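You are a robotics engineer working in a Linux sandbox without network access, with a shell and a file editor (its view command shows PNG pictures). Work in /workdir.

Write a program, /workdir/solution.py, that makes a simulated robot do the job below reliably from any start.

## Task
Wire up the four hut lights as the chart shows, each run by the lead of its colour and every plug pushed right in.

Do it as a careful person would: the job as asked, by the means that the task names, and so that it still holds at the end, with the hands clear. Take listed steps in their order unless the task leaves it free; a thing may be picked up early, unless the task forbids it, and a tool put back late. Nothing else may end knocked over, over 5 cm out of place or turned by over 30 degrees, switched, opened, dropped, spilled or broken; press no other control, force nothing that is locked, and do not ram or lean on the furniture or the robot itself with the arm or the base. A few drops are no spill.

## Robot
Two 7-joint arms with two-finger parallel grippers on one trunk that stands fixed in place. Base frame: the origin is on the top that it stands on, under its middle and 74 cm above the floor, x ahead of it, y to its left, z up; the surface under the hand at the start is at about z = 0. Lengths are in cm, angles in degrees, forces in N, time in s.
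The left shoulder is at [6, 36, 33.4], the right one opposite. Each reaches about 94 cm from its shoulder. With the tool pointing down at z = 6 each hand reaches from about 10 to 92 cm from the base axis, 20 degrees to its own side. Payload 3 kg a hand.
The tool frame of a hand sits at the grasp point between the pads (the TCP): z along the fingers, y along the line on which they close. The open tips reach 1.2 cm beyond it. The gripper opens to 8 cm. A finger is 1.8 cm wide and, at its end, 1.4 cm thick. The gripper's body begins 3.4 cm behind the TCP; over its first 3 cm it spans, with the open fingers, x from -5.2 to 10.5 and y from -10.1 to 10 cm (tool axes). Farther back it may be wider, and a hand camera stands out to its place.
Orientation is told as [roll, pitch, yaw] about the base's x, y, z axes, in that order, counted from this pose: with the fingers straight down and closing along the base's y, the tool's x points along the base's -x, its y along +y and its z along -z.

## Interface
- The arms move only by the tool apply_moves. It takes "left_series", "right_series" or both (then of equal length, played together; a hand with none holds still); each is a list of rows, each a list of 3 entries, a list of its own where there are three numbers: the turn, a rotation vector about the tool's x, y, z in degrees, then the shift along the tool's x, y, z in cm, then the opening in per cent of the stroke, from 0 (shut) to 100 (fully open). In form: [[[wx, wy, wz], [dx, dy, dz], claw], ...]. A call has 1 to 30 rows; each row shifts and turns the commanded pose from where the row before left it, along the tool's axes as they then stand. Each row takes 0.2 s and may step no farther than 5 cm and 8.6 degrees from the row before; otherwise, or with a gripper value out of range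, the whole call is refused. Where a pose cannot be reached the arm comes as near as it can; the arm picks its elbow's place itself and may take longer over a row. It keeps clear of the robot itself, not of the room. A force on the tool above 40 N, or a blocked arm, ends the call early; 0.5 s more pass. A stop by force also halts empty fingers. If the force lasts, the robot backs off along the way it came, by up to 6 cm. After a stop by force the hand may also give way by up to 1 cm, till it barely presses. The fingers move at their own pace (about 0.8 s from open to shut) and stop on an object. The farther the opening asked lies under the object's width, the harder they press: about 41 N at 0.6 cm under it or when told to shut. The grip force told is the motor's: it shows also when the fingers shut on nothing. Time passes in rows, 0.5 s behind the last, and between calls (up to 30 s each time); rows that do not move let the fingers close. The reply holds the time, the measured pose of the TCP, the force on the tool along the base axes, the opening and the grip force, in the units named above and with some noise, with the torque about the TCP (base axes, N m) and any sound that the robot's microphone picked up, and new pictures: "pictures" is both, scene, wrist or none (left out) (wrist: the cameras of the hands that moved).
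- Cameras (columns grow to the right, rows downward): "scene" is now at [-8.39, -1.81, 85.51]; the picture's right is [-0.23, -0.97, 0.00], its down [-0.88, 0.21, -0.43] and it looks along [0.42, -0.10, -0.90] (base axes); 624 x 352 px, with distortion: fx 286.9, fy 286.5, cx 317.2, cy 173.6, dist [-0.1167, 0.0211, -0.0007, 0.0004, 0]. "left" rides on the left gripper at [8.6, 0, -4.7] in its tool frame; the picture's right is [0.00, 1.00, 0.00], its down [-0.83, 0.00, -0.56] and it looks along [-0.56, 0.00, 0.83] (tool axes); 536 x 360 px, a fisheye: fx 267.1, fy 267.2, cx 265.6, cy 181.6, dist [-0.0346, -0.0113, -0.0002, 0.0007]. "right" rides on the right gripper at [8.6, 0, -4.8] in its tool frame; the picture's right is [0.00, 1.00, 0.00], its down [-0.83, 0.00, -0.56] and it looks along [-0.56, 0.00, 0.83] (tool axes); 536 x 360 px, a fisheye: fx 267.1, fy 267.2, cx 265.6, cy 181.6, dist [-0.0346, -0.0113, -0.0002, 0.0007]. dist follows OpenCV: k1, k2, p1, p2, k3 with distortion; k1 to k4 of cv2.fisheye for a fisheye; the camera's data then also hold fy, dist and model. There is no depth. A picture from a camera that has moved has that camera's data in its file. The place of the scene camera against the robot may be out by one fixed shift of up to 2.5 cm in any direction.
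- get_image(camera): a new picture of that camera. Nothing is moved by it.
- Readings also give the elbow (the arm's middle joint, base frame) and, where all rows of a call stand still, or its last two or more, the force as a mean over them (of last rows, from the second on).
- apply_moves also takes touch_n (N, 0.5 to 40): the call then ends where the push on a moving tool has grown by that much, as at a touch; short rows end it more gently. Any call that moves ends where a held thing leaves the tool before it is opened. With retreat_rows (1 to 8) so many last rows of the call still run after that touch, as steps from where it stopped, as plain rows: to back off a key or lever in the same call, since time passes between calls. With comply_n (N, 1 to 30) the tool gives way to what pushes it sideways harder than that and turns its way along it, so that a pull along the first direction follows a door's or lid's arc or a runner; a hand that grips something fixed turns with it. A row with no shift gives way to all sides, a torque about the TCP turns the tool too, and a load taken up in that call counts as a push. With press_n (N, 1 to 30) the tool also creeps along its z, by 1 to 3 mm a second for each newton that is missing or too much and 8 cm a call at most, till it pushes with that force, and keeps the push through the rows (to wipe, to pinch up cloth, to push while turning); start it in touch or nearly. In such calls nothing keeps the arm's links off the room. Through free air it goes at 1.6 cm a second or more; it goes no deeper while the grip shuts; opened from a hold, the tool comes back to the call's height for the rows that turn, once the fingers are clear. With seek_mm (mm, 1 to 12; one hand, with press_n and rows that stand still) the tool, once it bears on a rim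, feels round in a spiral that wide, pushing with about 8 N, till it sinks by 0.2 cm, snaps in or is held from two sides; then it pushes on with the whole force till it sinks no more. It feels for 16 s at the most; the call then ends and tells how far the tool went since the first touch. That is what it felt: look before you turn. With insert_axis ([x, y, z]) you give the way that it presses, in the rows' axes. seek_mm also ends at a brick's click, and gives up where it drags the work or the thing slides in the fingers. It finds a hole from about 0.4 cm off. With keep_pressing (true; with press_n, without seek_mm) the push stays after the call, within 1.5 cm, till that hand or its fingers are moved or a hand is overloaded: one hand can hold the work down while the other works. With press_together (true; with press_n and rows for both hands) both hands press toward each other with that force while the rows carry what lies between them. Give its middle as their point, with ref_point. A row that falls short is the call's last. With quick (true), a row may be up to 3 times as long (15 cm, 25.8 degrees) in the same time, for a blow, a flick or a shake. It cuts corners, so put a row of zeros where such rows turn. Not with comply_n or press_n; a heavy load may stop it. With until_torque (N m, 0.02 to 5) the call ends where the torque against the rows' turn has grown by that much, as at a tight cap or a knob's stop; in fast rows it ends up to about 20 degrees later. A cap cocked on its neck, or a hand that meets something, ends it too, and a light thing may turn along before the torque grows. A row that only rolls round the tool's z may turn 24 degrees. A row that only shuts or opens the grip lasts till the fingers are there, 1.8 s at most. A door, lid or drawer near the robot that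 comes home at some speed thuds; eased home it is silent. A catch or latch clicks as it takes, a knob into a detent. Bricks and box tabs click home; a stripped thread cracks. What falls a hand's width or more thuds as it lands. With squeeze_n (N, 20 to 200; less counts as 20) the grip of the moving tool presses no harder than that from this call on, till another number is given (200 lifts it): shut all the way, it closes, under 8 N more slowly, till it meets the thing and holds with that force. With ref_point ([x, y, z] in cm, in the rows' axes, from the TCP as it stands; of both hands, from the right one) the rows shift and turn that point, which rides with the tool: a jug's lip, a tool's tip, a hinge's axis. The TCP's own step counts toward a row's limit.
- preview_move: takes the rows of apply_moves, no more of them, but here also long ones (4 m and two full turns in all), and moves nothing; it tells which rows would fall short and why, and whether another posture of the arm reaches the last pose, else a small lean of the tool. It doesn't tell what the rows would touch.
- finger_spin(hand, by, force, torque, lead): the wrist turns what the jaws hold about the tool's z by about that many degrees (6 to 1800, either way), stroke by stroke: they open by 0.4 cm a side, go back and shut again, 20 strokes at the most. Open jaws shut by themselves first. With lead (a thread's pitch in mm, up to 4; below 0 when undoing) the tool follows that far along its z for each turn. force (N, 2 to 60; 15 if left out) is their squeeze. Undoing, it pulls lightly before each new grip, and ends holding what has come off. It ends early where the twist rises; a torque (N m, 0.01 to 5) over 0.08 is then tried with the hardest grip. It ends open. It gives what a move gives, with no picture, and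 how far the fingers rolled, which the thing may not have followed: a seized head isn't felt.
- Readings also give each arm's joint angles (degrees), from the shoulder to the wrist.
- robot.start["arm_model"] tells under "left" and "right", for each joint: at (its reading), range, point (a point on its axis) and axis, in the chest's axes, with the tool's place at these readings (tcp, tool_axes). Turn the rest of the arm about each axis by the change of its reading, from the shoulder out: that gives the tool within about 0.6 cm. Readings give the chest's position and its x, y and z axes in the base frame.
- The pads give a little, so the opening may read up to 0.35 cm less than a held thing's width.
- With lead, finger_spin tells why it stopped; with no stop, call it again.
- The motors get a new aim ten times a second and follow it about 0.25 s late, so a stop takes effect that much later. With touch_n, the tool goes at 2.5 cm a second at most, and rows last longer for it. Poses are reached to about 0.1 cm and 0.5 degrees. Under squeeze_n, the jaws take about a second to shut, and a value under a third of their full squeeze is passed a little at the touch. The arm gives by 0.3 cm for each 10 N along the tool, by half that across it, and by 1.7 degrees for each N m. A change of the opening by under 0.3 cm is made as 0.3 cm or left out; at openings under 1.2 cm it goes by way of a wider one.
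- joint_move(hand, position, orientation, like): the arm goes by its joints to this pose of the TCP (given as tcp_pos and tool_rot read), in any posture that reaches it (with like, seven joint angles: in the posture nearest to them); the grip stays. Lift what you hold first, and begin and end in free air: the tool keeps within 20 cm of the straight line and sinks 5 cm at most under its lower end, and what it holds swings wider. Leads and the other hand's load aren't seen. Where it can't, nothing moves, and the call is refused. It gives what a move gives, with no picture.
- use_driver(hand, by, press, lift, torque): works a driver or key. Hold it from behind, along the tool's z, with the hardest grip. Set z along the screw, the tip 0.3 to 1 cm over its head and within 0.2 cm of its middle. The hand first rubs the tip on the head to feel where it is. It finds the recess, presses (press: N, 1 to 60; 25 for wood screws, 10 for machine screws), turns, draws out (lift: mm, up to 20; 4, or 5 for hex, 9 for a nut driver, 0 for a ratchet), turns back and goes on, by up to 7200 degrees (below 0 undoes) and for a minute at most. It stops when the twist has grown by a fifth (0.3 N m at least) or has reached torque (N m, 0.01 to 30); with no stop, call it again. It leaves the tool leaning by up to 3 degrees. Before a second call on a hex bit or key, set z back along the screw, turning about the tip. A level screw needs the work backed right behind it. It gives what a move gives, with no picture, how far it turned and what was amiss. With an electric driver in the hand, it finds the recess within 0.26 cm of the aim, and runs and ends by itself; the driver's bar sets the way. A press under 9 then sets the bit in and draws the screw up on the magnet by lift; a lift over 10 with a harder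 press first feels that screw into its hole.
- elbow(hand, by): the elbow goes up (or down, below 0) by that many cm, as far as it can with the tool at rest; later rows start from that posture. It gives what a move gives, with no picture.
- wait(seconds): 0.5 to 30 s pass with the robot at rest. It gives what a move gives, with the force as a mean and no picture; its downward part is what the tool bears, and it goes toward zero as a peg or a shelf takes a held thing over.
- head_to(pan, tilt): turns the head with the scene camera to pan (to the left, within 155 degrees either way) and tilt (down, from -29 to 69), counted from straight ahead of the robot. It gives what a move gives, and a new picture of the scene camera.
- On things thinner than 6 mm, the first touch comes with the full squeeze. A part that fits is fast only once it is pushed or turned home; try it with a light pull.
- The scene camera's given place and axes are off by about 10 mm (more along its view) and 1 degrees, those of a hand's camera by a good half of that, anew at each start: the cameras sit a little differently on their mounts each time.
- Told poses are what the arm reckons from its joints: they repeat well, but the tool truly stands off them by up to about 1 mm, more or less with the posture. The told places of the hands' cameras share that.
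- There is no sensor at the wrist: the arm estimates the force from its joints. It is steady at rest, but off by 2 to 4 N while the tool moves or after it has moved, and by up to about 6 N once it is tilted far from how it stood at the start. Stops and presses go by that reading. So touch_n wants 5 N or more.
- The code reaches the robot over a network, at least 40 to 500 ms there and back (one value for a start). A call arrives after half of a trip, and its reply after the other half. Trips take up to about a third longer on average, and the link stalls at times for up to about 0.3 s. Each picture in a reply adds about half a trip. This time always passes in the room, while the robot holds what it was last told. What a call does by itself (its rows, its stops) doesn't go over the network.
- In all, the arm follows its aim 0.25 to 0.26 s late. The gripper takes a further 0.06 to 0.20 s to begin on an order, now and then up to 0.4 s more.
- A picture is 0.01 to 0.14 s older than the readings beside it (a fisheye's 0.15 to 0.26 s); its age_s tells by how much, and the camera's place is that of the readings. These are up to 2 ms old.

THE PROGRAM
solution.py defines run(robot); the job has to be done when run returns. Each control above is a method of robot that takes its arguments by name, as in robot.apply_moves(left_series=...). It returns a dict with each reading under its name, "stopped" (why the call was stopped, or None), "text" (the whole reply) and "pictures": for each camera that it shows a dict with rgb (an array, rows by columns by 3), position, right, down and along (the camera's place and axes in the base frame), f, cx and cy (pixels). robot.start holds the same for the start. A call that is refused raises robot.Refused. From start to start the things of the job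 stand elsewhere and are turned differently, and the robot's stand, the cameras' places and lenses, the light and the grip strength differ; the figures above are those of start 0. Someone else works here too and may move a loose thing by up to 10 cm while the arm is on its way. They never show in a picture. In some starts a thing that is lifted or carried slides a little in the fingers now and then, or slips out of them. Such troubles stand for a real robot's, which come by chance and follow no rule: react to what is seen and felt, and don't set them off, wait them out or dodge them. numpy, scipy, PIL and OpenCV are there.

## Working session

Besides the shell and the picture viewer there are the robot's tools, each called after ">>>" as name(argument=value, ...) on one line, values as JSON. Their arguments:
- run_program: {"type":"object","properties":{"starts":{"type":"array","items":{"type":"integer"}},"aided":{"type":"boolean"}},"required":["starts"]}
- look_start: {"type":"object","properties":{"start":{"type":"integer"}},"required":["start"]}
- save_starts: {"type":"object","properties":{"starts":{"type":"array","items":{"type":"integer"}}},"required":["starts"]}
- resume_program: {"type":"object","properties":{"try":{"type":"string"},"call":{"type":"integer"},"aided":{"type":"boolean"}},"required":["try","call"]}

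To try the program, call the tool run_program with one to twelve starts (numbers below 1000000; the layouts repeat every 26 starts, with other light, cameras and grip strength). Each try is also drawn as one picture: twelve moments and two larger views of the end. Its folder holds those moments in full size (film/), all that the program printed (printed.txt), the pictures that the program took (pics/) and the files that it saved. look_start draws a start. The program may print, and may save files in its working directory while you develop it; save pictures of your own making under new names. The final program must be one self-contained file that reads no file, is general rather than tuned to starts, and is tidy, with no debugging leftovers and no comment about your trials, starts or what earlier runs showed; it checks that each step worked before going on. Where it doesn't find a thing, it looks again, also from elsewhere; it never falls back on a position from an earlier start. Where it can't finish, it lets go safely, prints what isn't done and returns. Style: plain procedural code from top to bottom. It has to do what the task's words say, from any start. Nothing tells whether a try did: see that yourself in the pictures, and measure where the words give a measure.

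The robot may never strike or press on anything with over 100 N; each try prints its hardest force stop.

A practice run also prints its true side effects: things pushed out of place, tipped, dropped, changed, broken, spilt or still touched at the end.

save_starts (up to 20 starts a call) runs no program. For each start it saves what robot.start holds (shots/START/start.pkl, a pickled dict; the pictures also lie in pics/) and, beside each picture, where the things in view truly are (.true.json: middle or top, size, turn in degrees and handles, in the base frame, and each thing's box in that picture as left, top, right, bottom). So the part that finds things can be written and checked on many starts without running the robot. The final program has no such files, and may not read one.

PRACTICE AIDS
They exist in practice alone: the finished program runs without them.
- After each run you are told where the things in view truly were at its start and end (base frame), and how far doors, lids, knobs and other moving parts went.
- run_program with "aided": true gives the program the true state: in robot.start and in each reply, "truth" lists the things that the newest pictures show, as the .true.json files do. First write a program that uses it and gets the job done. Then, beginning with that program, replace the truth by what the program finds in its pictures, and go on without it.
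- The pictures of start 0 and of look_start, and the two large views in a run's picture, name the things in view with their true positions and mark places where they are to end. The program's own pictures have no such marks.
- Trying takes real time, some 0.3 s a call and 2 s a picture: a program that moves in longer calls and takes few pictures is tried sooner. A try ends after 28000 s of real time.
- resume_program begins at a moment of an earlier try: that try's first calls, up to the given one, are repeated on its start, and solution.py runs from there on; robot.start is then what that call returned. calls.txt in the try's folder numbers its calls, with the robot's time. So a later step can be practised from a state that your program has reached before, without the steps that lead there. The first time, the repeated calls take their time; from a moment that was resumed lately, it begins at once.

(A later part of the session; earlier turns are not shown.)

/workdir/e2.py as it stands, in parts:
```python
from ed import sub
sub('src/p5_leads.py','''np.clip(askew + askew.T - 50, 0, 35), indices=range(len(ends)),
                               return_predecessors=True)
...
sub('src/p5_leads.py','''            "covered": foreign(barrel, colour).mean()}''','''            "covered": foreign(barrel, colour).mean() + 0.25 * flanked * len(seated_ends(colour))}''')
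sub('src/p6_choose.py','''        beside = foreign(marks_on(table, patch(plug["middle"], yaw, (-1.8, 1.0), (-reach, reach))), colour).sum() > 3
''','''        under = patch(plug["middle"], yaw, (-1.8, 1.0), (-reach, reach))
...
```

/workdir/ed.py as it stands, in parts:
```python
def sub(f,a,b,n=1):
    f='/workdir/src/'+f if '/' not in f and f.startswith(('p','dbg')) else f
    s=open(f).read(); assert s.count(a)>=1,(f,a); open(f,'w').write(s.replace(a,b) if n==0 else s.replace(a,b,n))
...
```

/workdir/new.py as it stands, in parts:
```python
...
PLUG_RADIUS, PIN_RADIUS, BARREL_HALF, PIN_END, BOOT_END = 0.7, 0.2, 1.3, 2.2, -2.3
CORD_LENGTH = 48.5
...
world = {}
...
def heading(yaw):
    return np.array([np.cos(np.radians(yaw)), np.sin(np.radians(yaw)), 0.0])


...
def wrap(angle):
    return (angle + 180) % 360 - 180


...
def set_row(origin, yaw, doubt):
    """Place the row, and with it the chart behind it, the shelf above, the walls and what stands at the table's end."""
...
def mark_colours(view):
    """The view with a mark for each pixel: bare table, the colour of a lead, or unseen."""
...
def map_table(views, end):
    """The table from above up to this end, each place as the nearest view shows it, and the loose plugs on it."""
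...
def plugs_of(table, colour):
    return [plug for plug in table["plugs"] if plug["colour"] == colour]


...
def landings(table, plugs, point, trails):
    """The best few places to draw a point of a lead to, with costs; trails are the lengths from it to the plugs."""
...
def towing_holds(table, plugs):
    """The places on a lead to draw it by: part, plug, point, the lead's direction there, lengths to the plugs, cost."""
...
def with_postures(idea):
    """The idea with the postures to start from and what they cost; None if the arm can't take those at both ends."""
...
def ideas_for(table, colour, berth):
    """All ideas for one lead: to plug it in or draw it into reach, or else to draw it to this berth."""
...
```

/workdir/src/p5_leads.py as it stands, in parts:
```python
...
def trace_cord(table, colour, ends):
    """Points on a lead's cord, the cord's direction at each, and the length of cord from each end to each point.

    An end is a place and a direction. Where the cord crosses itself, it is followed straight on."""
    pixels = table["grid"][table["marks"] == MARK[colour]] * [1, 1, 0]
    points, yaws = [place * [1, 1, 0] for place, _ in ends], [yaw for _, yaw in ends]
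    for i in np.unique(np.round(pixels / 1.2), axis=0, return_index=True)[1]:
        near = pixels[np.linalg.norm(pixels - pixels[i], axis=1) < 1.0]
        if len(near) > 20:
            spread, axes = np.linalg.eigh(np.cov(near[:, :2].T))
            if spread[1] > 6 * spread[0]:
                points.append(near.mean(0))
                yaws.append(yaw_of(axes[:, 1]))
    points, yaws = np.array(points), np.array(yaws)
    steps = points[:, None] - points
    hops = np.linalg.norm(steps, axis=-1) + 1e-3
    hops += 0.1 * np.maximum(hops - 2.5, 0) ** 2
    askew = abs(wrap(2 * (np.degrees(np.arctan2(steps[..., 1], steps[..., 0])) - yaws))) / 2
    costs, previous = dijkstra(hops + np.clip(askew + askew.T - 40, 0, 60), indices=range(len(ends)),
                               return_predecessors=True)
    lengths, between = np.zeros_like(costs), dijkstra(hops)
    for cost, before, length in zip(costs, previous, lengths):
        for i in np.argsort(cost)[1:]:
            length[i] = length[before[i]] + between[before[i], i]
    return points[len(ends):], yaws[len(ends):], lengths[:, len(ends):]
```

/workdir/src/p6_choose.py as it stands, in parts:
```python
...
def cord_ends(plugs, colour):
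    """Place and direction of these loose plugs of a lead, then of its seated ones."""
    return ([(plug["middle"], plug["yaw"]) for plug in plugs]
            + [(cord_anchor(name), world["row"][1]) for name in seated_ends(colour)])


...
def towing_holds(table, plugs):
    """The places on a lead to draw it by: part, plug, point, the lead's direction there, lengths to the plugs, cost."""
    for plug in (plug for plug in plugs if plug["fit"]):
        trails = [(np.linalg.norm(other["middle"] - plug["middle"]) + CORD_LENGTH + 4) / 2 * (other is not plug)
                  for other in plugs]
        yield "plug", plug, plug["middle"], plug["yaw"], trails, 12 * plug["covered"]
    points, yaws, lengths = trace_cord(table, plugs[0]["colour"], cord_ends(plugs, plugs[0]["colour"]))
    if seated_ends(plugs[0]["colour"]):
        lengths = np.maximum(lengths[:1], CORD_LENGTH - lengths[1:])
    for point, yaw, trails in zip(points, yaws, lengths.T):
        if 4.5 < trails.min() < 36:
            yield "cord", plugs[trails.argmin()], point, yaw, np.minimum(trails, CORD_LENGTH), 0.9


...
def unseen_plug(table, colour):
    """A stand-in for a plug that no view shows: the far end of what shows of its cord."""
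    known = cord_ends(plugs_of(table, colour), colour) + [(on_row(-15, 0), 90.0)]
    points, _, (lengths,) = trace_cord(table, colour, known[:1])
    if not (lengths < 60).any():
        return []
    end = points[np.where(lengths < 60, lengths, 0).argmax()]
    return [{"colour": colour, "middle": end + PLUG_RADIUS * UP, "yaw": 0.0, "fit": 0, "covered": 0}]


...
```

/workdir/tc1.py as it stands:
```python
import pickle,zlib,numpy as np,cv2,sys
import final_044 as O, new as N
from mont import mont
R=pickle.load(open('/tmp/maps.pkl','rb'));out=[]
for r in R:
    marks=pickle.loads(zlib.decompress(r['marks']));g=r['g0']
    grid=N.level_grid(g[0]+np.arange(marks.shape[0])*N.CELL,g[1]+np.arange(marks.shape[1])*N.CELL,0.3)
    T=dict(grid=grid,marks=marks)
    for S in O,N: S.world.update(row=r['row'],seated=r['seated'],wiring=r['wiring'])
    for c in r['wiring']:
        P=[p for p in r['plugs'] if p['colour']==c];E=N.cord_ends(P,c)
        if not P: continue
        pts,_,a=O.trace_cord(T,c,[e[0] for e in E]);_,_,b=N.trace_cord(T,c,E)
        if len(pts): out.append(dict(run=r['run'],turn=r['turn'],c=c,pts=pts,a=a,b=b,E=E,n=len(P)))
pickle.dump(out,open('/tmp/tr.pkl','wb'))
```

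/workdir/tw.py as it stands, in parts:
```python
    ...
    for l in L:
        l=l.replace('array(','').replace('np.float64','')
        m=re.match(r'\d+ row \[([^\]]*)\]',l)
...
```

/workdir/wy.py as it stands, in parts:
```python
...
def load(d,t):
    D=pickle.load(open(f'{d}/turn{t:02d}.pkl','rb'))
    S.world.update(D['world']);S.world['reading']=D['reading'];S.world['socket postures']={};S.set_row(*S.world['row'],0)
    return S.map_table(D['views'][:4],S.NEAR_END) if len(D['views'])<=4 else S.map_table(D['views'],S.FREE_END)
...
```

View /workdir/v/a.png

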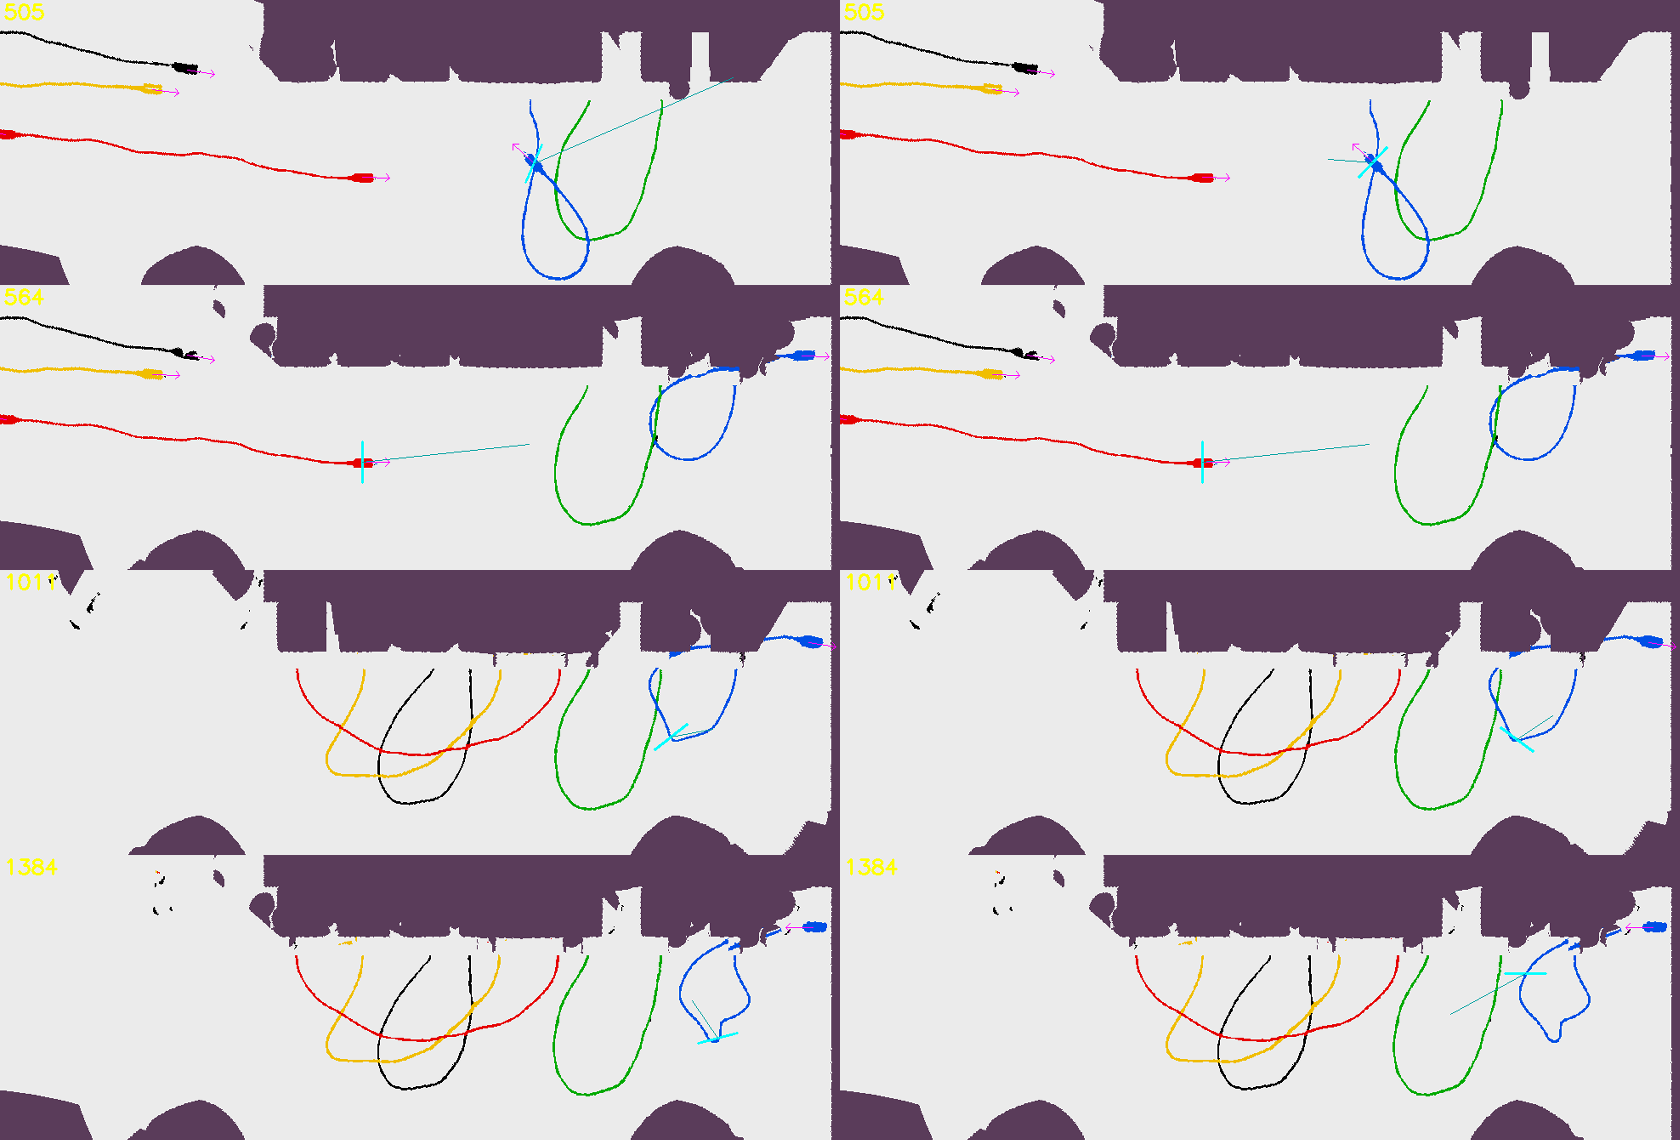

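```bash
cd /workdir && cat > rp2.py <<'E'
import sys,pickle,numpy as np
import new as S
D=pickle.load(open('/tmp/re.pkl','rb'));B=pickle.load(open('runs/040_start61124/turn05.pkl','rb'))
np.set_printoptions(precision=1,suppress=True,linewidth=200)
for nums,seated in [((505,508,511,515),{'green hut','4','2'}),((564,567,570,575),{'green hut','4','blue hut'})]:
    S.world.update(B['world']);S.world.update(reading=B['reading'],seated=set(seated),tried=[],mount=D['mount'],hands=('right','left'));S.world['socket postures']={};S.set_row(*D['row'],0)
    T=S.map_table([S.mark_colours(D['views'][n]) for n in nums],S.NEAR_END)
    P=S.plugs_of(T,'blue')
    for part,plug,point,yaw,trails,risk in S.towing_holds(T,P):
        print(part,point[:2],round(yaw),np.array(trails),[(round(c,1),s[:2].round()) for c,s in S.landings(T,P,point,trails)][:3])
    I=sorted(S.ideas_for(T,'blue',None),key=lambda i:i['cost']);seen=set()
    for i in I:
        k=(i['grip']['part'],tuple(i['grip']['point'][:2].round(1)),i['socket'])
        if k in seen: continue
        w=S.with_postures(i)
        if w: seen.add(k);print('   ',k,round(i['cost'],2),round(w['cost'],2),i.get('spot'))
E
python rp2.py | sed 's/np.float64//g; s/array//g'
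```

```text
plug [ 27.1 -14.1] 47 [0.] [((-1.9), ([28., -8.])), ((-1.9), ([ 20., -11.])), ((-1.9), ([ 28., -23.]))]
cord [ 10.2 -18.7] 101 [21.2] [((1.3), ([28.,  7.])), ((1.3), ([20.,  1.])), ((1.5), ([ 30., -35.]))]
cord [ 10.1 -18.6] 99 [21.3] [((1.3), ([30.,  7.])), ((1.3), ([20.,  1.])), ((1.5), ([ 30., -35.]))]
cord [ 10.1 -17.3] 84 [22.6] [((1.4), ([26.,  4.])), ((1.5), ([ 30., -32.])), ((1.6), ([20., -2.]))]
cord [ 11.4 -20.9] 138 [21.2] [((1.3), ([28.,  7.])), ((1.3), ([20.,  1.])), ((1.4), ([ 30., -35.]))]
cord [ 10.6 -19.8] 121 [20.] [((0.7), ([28.,  7.])), ((1.2), ([ 30., -35.])), ((1.3), ([20.,  1.]))]
cord [ 10.5 -19.6] 118 [20.2] [((0.8), ([28.,  7.])), ((1.3), ([ 30., -35.])), ((1.3), ([20.,  1.]))]
cord [ 10.2 -18.6] 101 [21.3] [((1.3), ([30.,  7.])), ((1.3), ([20.,  1.])), ((1.5), ([ 30., -35.]))]
cord [ 10.1 -17.3] 84 [22.6] [((1.4), ([26.,  4.])), ((1.5), ([ 30., -32.])), ((1.6), ([20., -2.]))]
cord [ 10.3 -16.2] 72 [23.6] [((1.4), ([28.,  4.])), ((1.5), ([ 30., -32.])), ((1.7), ([22., -2.]))]
cord [ 10.9 -15. ] 55 [25.] [((1.4), ([26.,  1.])), ((1.6), ([ 30., -29.])), ((1.7), ([20., -5.]))]
cord [ 11.7 -21.1] 144 [21.5] [((1.3), ([20.,  1.])), ((1.4), ([28.,  4.])), ((1.4), ([ 30., -35.]))]
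cord [ 11.5 -20.9] 141 [21.3] [((1.3), ([20.,  1.])), ((1.3), ([30.,  7.])), ((1.4), ([ 30., -35.]))]
cord [ 11.4 -14.4] -136 [25.8] [((1.3), ([28.,  1.])), ((1.5), ([ 30., -29.])), ((1.8), ([22., -5.]))]
cord [ 12.1 -13.8] -143 [24.] [((1.3), ([24.,  1.])), ((1.4), ([ 30., -29.])), ((1.5), ([20., -5.]))]
cord [ 12.7 -21.6] 158 [22.6] [((1.3), ([22.,  1.])), ((1.5), ([ 30., -32.])), ((1.5), ([30.,  4.]))]
cord [ 12.6 -13.5] -147 [24.6] [((1.3), ([26.,  1.])), ((1.4), ([ 28., -29.])), ((1.5), ([20., -5.]))]
cord [ 14.2 -22. ] 173 [24.2] [((1.3), ([24.,  1.])), ((1.4), ([ 30., -29.])), ((1.6), ([20., -5.]))]
cord [ 13.9 -22. ] 169 [23.9] [((1.3), ([24.,  1.])), ((1.4), ([ 30., -29.])), ((1.7), ([20., -5.]))]
cord [ 13.9 -12.9] -162 [26.1] [((1.2), ([24., -2.])), ((1.4), ([ 28., -29.])), ((1.5), ([20., -8.]))]
cord [ 14.5 -12.7] -167 [26.7] [((1.2), ([26., -2.])), ((1.4), ([ 30., -29.])), ((1.6), ([22., -8.]))]
cord [ 15.2 -22.1] 178 [25.2] [((1.3), ([ 28., -29.])), ((1.3), ([26.,  1.])), ((1.7), ([22., -5.]))]
cord [ 15.2 -22.1] 179 [25.2] [((1.3), ([ 28., -29.])), ((1.3), ([26.,  1.])), ((1.7), ([22., -5.]))]
cord [ 15.1 -12.6] -171 [27.3] [((1.2), ([26., -2.])), ((1.3), ([ 28., -26.])), ((1.6), ([22., -8.]))]
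cord [ 15.2 -12.6] -170 [27.3] [((1.2), ([26., -2.])), ((1.3), ([ 28., -26.])), ((1.6), ([22., -8.]))]
cord [ 16.2 -22. ] -167 [26.2] [((1.3), ([ 28., -29.])), ((1.4), ([28.,  1.])), ((1.6), ([22., -5.]))]
cord [ 16.2 -12.5] -178 [28.3] [((1.2), ([28., -2.])), ((1.2), ([ 28., -26.])), ((1.6), ([24., -8.]))]
cord [ 16.2 -12.5] -178 [28.3] [((1.2), ([28., -2.])), ((1.2), ([ 28., -26.])), ((1.6), ([24., -8.]))]
cord [ 17.4 -21.7] -158 [27.4] [((1.3), ([ 28., -26.])), ((1.3), ([26., -2.])), ((1.7), ([22., -8.]))]
cord [ 17.6 -12.5] 177 [29.8] [((1.2), ([26., -5.])), ((1.3), ([ 30., -26.])), ((1.6), ([ 24., -20.]))]
cord [ 17.6 -12.5] 177 [29.8] [((1.2), ([26., -5.])), ((1.3), ([ 30., -26.])), ((1.6), ([ 24., -20.]))]
cord [ 18.6 -21.1] -150 [28.8] [((1.2), ([ 28., -26.])), ((1.3), ([28., -2.])), ((1.7), ([24., -8.]))]
cord [ 18.7 -21. ] -149 [29.] [((1.2), ([ 28., -26.])), ((1.3), ([28., -2.])), ((1.6), ([24., -8.]))]
cord [ 18.6 -12.6] 173 [30.8] [((1.2), ([28., -5.])), ((1.2), ([ 28., -23.])), ((1.7), ([ 24., -17.]))]
cord [ 18.6 -12.6] 173 [30.8] [((1.2), ([28., -5.])), ((1.2), ([ 28., -23.])), ((1.7), ([ 24., -17.]))]
cord [ 19.8 -20.4] -146 [30.2] [((1.3), ([28., -5.])), ((1.3), ([ 28., -23.])), ((1.7), ([ 24., -11.]))]
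cord [ 20.6 -19.8] -143 [31.1] [((1.1), ([ 28., -23.])), ((1.2), ([28., -5.])), ((1.8), ([ 24., -14.]))]
cord [ 19.9 -12.8] 169 [32.1] [((1.2), ([28., -8.])), ((1.3), ([ 30., -23.])), ((1.8), ([ 26., -17.]))]
cord [ 20.9 -19.6] -144 [31.6] [((1.2), ([ 30., -23.])), ((1.3), ([30., -5.])), ((1.7), ([ 26., -11.]))]
cord [ 22.1 -18.7] -141 [33.] [((1.2), ([28., -8.])), ((1.4), ([ 30., -20.]))]
cord [ 21. -13.] 171 [33.2] [((1.1), ([28., -8.])), ((1.3), ([ 28., -20.]))]
cord [ 22.2 -18.6] -141 [33.2] [((1.2), ([28., -8.])), ((1.4), ([ 30., -20.]))]
cord [ 22.2 -18.5] -140 [33.3] [((1.2), ([28., -8.])), ((1.4), ([ 30., -20.]))]
cord [ 23.4 -17.5] -145 [34.8] [((1.2), ([30., -8.])), ((1.3), ([ 30., -20.]))]
cord [ 22.3 -13.3] 167 [34.6] [((1.2), ([30., -8.])), ((1.3), ([ 30., -20.]))]
cord [ 23.4 -17.5] -145 [34.8] [((1.2), ([30., -8.])), ((1.3), ([ 30., -20.]))]
cord [ 23.6 -17.4] -146 [35.] [((1.3), ([ 30., -11.]))]
cord [ 23.5 -13.6] 168 [35.7] [((1.2), ([ 30., -11.]))]
    ('plug', ((27.1), (-14.1)), None) 2.28 3.48 [27.6 -7.6  0.7]
    ('cord', ((10.6), (-19.8)), None) 2.75 5.42 [27.6  7.4  0. ]
    ('cord', ((10.5), (-19.6)), None) 2.87 5.26 [27.6  7.4  0. ]
    ('cord', ((21.0), (-13.0)), None) 3.23 3.61 [27.6 -7.6  0. ]
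    ('cord', ((17.6), (-12.5)), None) 3.27 3.74 [25.6 -4.6  0. ]
    ('cord', ((18.6), (-12.6)), None) 3.27 3.73 [27.6 -4.6  0. ]
    ('cord', ((23.5), (-13.6)), None) 3.28 3.74 [ 29.6 -10.6   0. ]
    ('cord', ((15.2), (-12.6)), None) 3.31 3.97 [25.6 -1.6  0. ]
    ('cord', ((15.1), (-12.6)), None) 3.31 3.96 [25.6 -1.6  0. ]
    ('cord', ((22.3), (-13.3)), None) 3.31 3.78 [29.6 -7.6  0. ]
    ('cord', ((16.2), (-12.5)), None) 3.32 3.89 [27.6 -1.6  0. ]
    ('cord', ((14.5), (-12.7)), None) 3.33 4.1 [25.6 -1.6  0. ]
    ('cord', ((13.9), (-12.9)), None) 3.34 4.33 [23.6 -1.6  0. ]
    ('cord', ((19.9), (-12.8)), None) 3.34 3.75 [27.6 -7.6  0. ]
    ('cord', ((10.2), (-18.7)), None) 3.35 5.39 [27.6  7.4  0. ]
    ('cord', ((10.2), (-18.6)), None) 3.4 5.0 [29.6  7.4  0. ]
    ('cord', ((10.1), (-18.6)), None) 3.42 5.04 [29.6  7.4  0. ]
    ('cord', ((11.4), (-14.4)), None) 3.43 6.18 [27.6  1.4  0. ]
    ('cord', ((10.1), (-17.3)), None) 3.46 5.14 [25.6  4.4  0. ]
    ('cord', ((10.3), (-16.2)), None) 3.46 4.93 [27.6  4.4  0. ]
    ('cord', ((10.9), (-15.0)), None) 3.48 6.36 [25.6  1.4  0. ]
    ('cord', ((12.1), (-13.8)), None) 3.66 5.32 [23.6  1.4  0. ]
    ('cord', ((12.6), (-13.5)), None) 3.67 5.5 [25.6  1.4  0. ]
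    ('cord', ((11.4), (-20.9)), None) 3.68 5.96 [27.6  7.4  0. ]
    ('cord', ((11.5), (-20.9)), None) 3.72 6.21 [19.6  1.4  0. ]
    ('cord', ((11.7), (-21.1)), None) 3.72 6.49 [19.6  1.4  0. ]
    ('cord', ((13.9), (-22.0)), None) 3.74 5.8 [23.6  1.4  0. ]
    ('cord', ((12.7), (-21.6)), None) 3.93 5.47 [21.6  1.4  0. ]
    ('plug', ((27.1), (-14.1)), 'blue hut') 4.1 7.27 None
plug [ 40.5 -53.6] -90 [0.] [((1.4), ([ 28., -26.])), ((1.5), ([ 28., -14.])), ((1.6), ([ 20., -14.]))]
cord [ 25.9 -34.3] 63 [35.3] []
cord [ 25.7 -34.8] 70 [35.8] []
cord [ 26.  -34.2] 63 [35.2] []
cord [ 26.8 -33. ] 50 [33.8] []
cord [ 27.1 -32.7] 45 [33.4] []
cord [ 28. -32.] -152 [32.1] []
cord [ 28.6 -31.7] -158 [31.5] [((8.7), ([ 26., -38.]))]
cord [ 29.6 -31.4] -171 [30.5] [((8.7), ([ 26., -38.]))]
cord [ 30.6 -31.3] 0 [29.5] [((8.3), ([ 26., -35.]))]
cord [ 32.8 -31.6] 156 [27.3] [((8.2), ([ 28., -35.])), ((8.7), ([ 22., -41.]))]
cord [ 31.9 -31.4] 171 [28.2] [((8.3), ([ 26., -35.])), ((8.8), ([ 22., -41.]))]
cord [ 33.  -31.7] 155 [27.] [((8.2), ([ 28., -35.])), ((8.7), ([ 22., -41.]))]
cord [ 33.  -31.7] 155 [27.1] [((8.2), ([ 28., -35.])), ((8.7), ([ 22., -41.]))]
cord [ 35.3 -33.2] 134 [24.3] [((6.6), ([ 24., -29.])), ((7.2), ([ 20., -35.])), ((8.2), ([ 28., -35.]))]
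cord [ 34.  -32.1] 154 [26.] [((7.5), ([ 28., -29.])), ((8.3), ([ 22., -35.])), ((8.5), ([ 30., -38.]))]
cord [ 36.3 -34.4] 123 [22.7] [((5.8), ([ 26., -26.])), ((6.0), ([ 20., -32.])), ((7.3), ([ 18., -41.]))]
cord [ 35.6 -33.5] 130 [23.8] [((6.3), ([ 28., -26.])), ((6.8), ([ 22., -32.])), ((7.1), ([ 18., -38.]))]
cord [ 35.5 -33.3] 132 [24.1] [((6.6), ([ 24., -29.])), ((7.1), ([ 20., -35.])), ((8.1), ([ 30., -35.]))]
cord [ 37.9 -39.1] 113 [17.7] [((2.5), ([ 18., -26.])), ((3.9), ([ 26., -23.])), ((4.1), ([ 18., -35.]))]
cord [ 37.7 -38.6] 104 [18.3] [((3.1), ([ 22., -23.])), ((3.3), ([ 18., -29.])), ((4.8), ([ 30., -20.]))]
cord [ 37.4 -36.7] 112 [20.1] [((4.3), ([ 22., -26.])), ((4.5), ([ 18., -32.])), ((5.5), ([ 30., -23.]))]
cord [ 36.8 -35.4] 118 [21.6] [((5.1), ([ 18., -32.])), ((5.1), ([ 24., -26.])), ((6.8), ([ 18., -41.]))]
cord [ 36.8 -35.3] 120 [21.7] [((5.1), ([ 18., -32.])), ((5.2), ([ 24., -26.])), ((6.9), ([ 18., -41.]))]
cord [ 38.7 -43.4] 92 [13.2] [((1.6), ([ 22., -17.])), ((2.1), ([ 22., -26.])), ((2.6), ([ 18., -35.]))]
cord [ 38.7 -42.5] 85 [14.2] [((2.0), ([ 20., -26.])), ((2.6), ([ 18., -35.])), ((2.7), ([ 24., -20.]))]
cord [ 38.5 -40.5] 107 [16.2] [((2.0), ([ 20., -23.])), ((3.0), ([ 18., -32.])), ((4.0), ([ 28., -20.]))]
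cord [ 38.1 -39.4] 115 [17.4] [((2.5), ([ 18., -26.])), ((3.5), ([ 26., -20.])), ((3.9), ([ 18., -35.]))]
cord [ 37.8 -38.9] 111 [17.9] [((2.6), ([ 18., -26.])), ((3.9), ([ 26., -23.])), ((4.2), ([ 18., -35.]))]
cord [ 37.5 -37. ] 97 [19.8] [((3.9), ([ 18., -29.])), ((4.4), ([ 26., -23.])), ((5.5), ([ 18., -38.]))]
```

```bash
cd /workdir && cat > e3.py <<'E'
from ed import sub
sub('src/p5_leads.py','''    An end is a place and a direction. Where the cord crosses itself, it is followed straight on."""''',
'''    An end is a plug's boot and direction. Where the cord crosses itself, it is followed straight on."""''')
sub('src/p5_leads.py','''    askew = abs(wrap(2 * (np.degrees(np.arctan2(steps[..., 1], steps[..., 0])) - yaws))) / 2
''','''    askew = abs(wrap(np.degrees(np.arctan2(steps[..., 1], steps[..., 0])) - yaws[:, None]))
    askew[len(ends):] = np.minimum(askew, 180 - askew)[len(ends):]
''')
sub('src/p6_choose.py','''    """Place and direction of these loose plugs of a lead, then of its seated ones."""
    return ([(plug["middle"], plug["yaw"]) for plug in plugs]
''','''    """Where the cord leaves these loose plugs of a lead, then its seated ones, and which way they point."""
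    return ([(plug["middle"] + BOOT_END * heading(plug["yaw"]), plug["yaw"]) for plug in plugs]
''')
sub('src/p6_choose.py','''        lengths = np.maximum(lengths[:1], CORD_LENGTH - lengths[1:])
    for point, yaw, trails in zip(points, yaws, lengths.T):
''','''        lengths = np.maximum(lengths[:1], (CORD_LENGTH - lengths[1:]) * (lengths[:1] > 8))
    for point, yaw, trails in zip(points, yaws, lengths.T - BOOT_END):
''')
E
PYTHONPATH=. python e3.py && cat src/p[0-9]*.py > new.py && sed -i "s/pts,_,a=O.trace_cord(T,c,\[e\[0\] for e in E\]);_,_,b=N.trace_cord(T,c,E)/pts,_,a=O.trace_cord(T,c,[p['middle'] for p in P]+[e[0] for e in E[len(P):]]);_,_,b=N.trace_cord(T,c,E);b[:len(P)]+=2.3/" tc1.py && sed -i 's/(49.5 if o\[.n.\]==1 else 52)/(50.5 if o["n"]==1 else 53.2)/' tc2.py && python tc1.py && python tc2.py && python rp.py 1011 1384 | sed 's/np.float64//g; s/array//g'
```

```text
2655
a 1091 0.11449967152889147 [927  14   1  24 125]
   median sum [np.float64(50.6808064119625), np.float64(53.44927243953458)]
b 1091 0.08466765686331573 [949  26   9  13  94]
   median sum [np.float64(50.690324693707566), np.float64(53.42514844696437)]
116
final_044 (505, 508, 511, 515) [('blue', ([ 27., -14.]), 47, (0.0))]
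TURN 505 blue [ 27.1 -14.1] 47 right blue hut turn 20 tilt 30 tips 0.12 cost 1.87 cpu 0.7
new (505, 508, 511, 515) [('blue', ([ 27., -14.]), 47, (0.25))]
TURN 505 blue [ 27.1 -14.1] 47 left tow cord [ 30.7 -14.7] to [25.6  1.4] turn -44 tilt 8 tips -0.05 cost 1.06 cpu 0.5
final_044 (564, 567, 570, 575) [('blue', ([ 41., -54.]), -90, (0.0))]
TURN 564 red [24.9 11. ] -90 right tow plug [24.9 11. ] to [ 27.6 -13.6] turn 0 tilt 8 tips 0.33 cost 8.46 cpu 0.9
new (564, 567, 570, 575) [('blue', ([ 41., -54.]), -90, (0.0))]
TURN 564 red [24.9 11. ] -90 right tow plug [24.9 11. ] to [ 27.6 -13.6] turn 0 tilt 8 tips 0.33 cost 8.46 cpu 0.9
final_044 [1011, 1014, 1017, 1020] [('blue', ([ 40., -55.]), -99, (0.0))]
TURN 1011 blue [ 40.3 -54.7] -99 left tow cord [ 26.4 -34.4] to [ 27.6 -40.6] turn -43 tilt 8 tips -0.05 cost 12.15 cpu 0.4
new [1011, 1014, 1017, 1020] [('blue', ([ 40., -55.]), -99, (0.0))]
final_044 [1384, 1387, 1390, 1393] [('blue', ([ 40., -55.]), 89, (0.0))]
TURN 1384 blue [ 40.3 -55.3] 89 left tow cord [ 24.1 -41.2] to [ 29.6 -37.6] turn -74 tilt -12 tips -0.05 cost 13.08 cpu 0.4
new [1384, 1387, 1390, 1393] [('blue', ([ 40., -55.]), 89, (0.0))]
TURN 1384 blue [ 40.3 -55.3] 89 left tow cord [ 33.6 -36.6] to [ 27.6 -34.6] turn -90 tilt 8 tips -0.05 cost 11.82 cpu 0.7
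```

View /workdir/v/b.png

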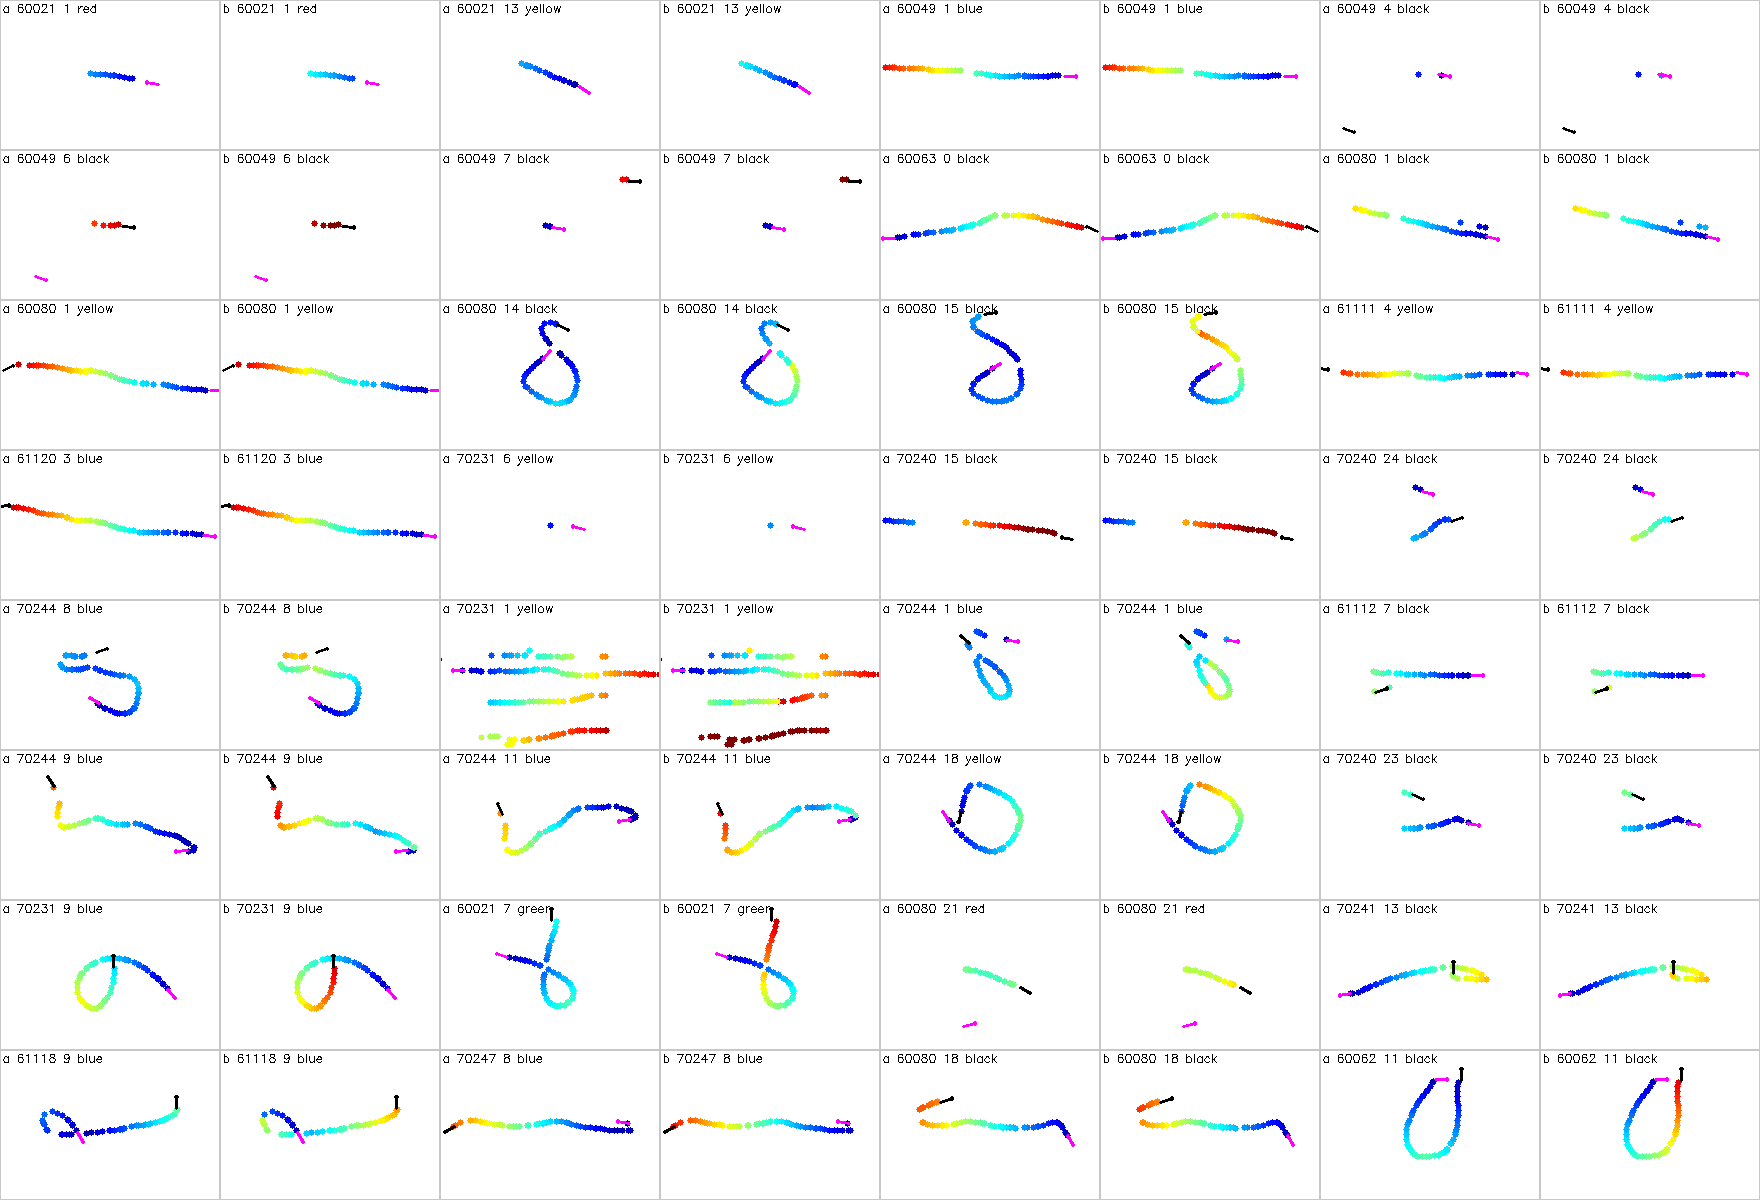

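```bash
cd /workdir && cat > e4.py <<'E'
from ed import sub
sub('src/p5_leads.py','''    """Points on a lead's cord, the cord's direction at each, and the length of cord from each end to each point.

    An end is a plug's boot and direction. Where the cord crosses itself, it is followed straight on."""''',
'''    """Points on a lead's cord, its direction at each, the lengths from each end to them, and which of these are sure.

    An end is a plug's boot and direction. The cord is followed straight on where it crosses itself, and a length is
    sure if the way to the point has no gap or kink."""''')
sub('src/p5_leads.py','''    hops += 0.1 * np.maximum(hops - 2.5, 0) ** 2
''','''    gaps = 0.1 * np.maximum(hops - 2.5, 0) ** 2
''')
sub('src/p5_leads.py','''    costs, previous = dijkstra(hops + np.clip(askew + askew.T - 40, 0, 60), indices=range(len(ends)),
                               return_predecessors=True)
    lengths, between = np.zeros_like(costs), dijkstra(hops)
''','''    kinks = np.clip(askew + askew.T - 40, 0, 60)
    costs, previous = dijkstra(hops + 2 * gaps + kinks, indices=range(len(ends)), return_predecessors=True)
    lengths, between = np.zeros_like(costs), dijkstra(hops + gaps)
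''')
sub('src/p5_leads.py','''yaws[len(ends):], lengths[:, len(ends):]
''','''yaws[len(ends):], lengths[:, len(ends):], (costs < lengths + 3)[:, len(ends):]
''')
sub('src/p6_choose.py','''    points, yaws, lengths = trace_cord(''','''    points, yaws, lengths, sure = trace_cord(''')
sub('src/p6_choose.py','''        lengths = np.maximum(lengths[:1], (CORD_LENGTH - lengths[1:]) * (lengths[:1] > 8))
''','''        loose, rest = lengths[:1], CORD_LENGTH - lengths[1:]
        lengths = np.select([sure[:1] & (loose < 8), sure[1:]], [loose, rest], np.maximum(loose, rest))
''')
sub('src/p6_choose.py','''    points, _, (lengths,) = trace_cord(''','''    points, _, (lengths,), _ = trace_cord(''')
E
PYTHONPATH=. python e4.py && cat src/p[0-9]*.py > new.py && sed -i "s/_,_,b=N.trace_cord/_,_,b,sure=N.trace_cord/; s/E=E,n=len(P)/E=E,n=len(P),sure=sure,seated=len(E)>len(P)/" tc1.py && python tc1.py && python tc2.py && python rp.py 1011 1091 1165 1227 1384 1447| sed 's/np.float64//g; s/array//g'
```

```text
2655
a 1091 0.11449967152889147 [927  14   1  24 125]
   median sum [np.float64(50.6808064119625), np.float64(53.44927243953458)]
b 1091 0.08191946854436938 [957  26   3  14  91]
   median sum [np.float64(50.691520307766396), np.float64(53.42594200972077)]
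115
final_044 (505, 508, 511, 515) [('blue', ([ 27., -14.]), 47, (0.0))]
TURN 505 blue [ 27.1 -14.1] 47 right blue hut turn 20 tilt 30 tips 0.12 cost 1.87 cpu 0.8
new (505, 508, 511, 515) [('blue', ([ 27., -14.]), 47, (0.25))]
TURN 505 blue [ 27.1 -14.1] 47 left tow cord [ 30.7 -14.7] to [25.6  1.4] turn -44 tilt 8 tips -0.05 cost 1.06 cpu 0.5
final_044 (564, 567, 570, 575) [('blue', ([ 41., -54.]), -90, (0.0))]
TURN 564 red [24.9 11. ] -90 right tow plug [24.9 11. ] to [ 27.6 -13.6] turn 0 tilt 8 tips 0.33 cost 8.46 cpu 1.0
new (564, 567, 570, 575) [('blue', ([ 41., -54.]), -90, (0.0))]
TURN 564 red [24.9 11. ] -90 right tow plug [24.9 11. ] to [ 27.6 -13.6] turn 0 tilt 8 tips 0.33 cost 8.46 cpu 1.0
final_044 [1011, 1014, 1017, 1020] [('blue', ([ 40., -55.]), -99, (0.0))]
TURN 1011 blue [ 40.3 -54.7] -99 left tow cord [ 26.4 -34.4] to [ 27.6 -40.6] turn -43 tilt 8 tips -0.05 cost 12.15 cpu 0.5
new [1011, 1014, 1017, 1020] [('blue', ([ 40., -55.]), -99, (0.0))]
final_044 [1091, 1094, 1097, 1100] [('blue', ([ 40., -55.]), -99, (0.0))]
TURN 1091 blue [ 40.3 -55. ] -99 left tow cord [ 26.7 -34.4] to [ 27.6 -40.6] turn -52 tilt 8 tips -0.05 cost 12.12 cpu 0.4
new [1091, 1094, 1097, 1100] [('blue', ([ 40., -55.]), -99, (0.0))]
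final_044 [1165, 1168, 1171, 1174] [('blue', ([ 40., -55.]), -103, (0.0))]
TURN 1165 blue [ 40.2 -55.2] -103 left tow cord [ 27.  -34.3] to [ 25.6 -40.6] turn -58 tilt 8 tips -0.05 cost 12.03 cpu 0.5
new [1165, 1168, 1171, 1174] [('blue', ([ 40., -55.]), -103, (0.0))]
final_044 [1227, 1230, 1233, 1236] [('blue', ([ 40., -55.]), 96, (0.0))]
TURN 1227 blue [ 40.2 -55. ] 96 left tow cord [ 24.5 -37.8] to [ 29.6 -34.6] turn 121 tilt 8 tips -0.05 cost 11.65 cpu 0.6
new [1227, 1230, 1233, 1236] [('blue', ([ 40., -55.]), 96, (0.0))]
TURN 1227 blue [ 40.2 -55. ] 96 left tow cord [ 34.2 -39.1] to [ 29.6 -28.6] turn -114 tilt 8 tips -0.05 cost 11.40 cpu 0.7
final_044 [1384, 1387, 1390, 1393] [('blue', ([ 40., -55.]), 89, (0.0))]
TURN 1384 blue [ 40.3 -55.3] 89 left tow cord [ 24.1 -41.2] to [ 29.6 -37.6] turn -74 tilt -12 tips -0.05 cost 13.08 cpu 0.5
new [1384, 1387, 1390, 1393] [('blue', ([ 40., -55.]), 89, (0.0))]
TURN 1384 blue [ 40.3 -55.3] 89 left tow cord [ 33.6 -36.6] to [ 27.6 -34.6] turn -90 tilt 8 tips -0.05 cost 11.82 cpu 0.6
final_044 [1447, 1450, 1453, 1456] [('blue', ([ 40., -56.]), -98, (0.0))]
TURN 1447 blue [ 40.1 -55.6] -98 right tow cord [ 30.5 -34.8] to [ 27.6 -40.6] turn 137 tilt 8 tips -0.05 cost 13.52 cpu 0.5
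new [1447, 1450, 1453, 1456] [('blue', ([ 40., -56.]), -98, (0.0))]
TURN 1447 blue [ 40.1 -55.6] -98 left tow cord [ 28.2 -36.4] to [ 23.6 -40.6] turn -51 tilt 8 tips -0.05 cost 12.15 cpu 0.8
```

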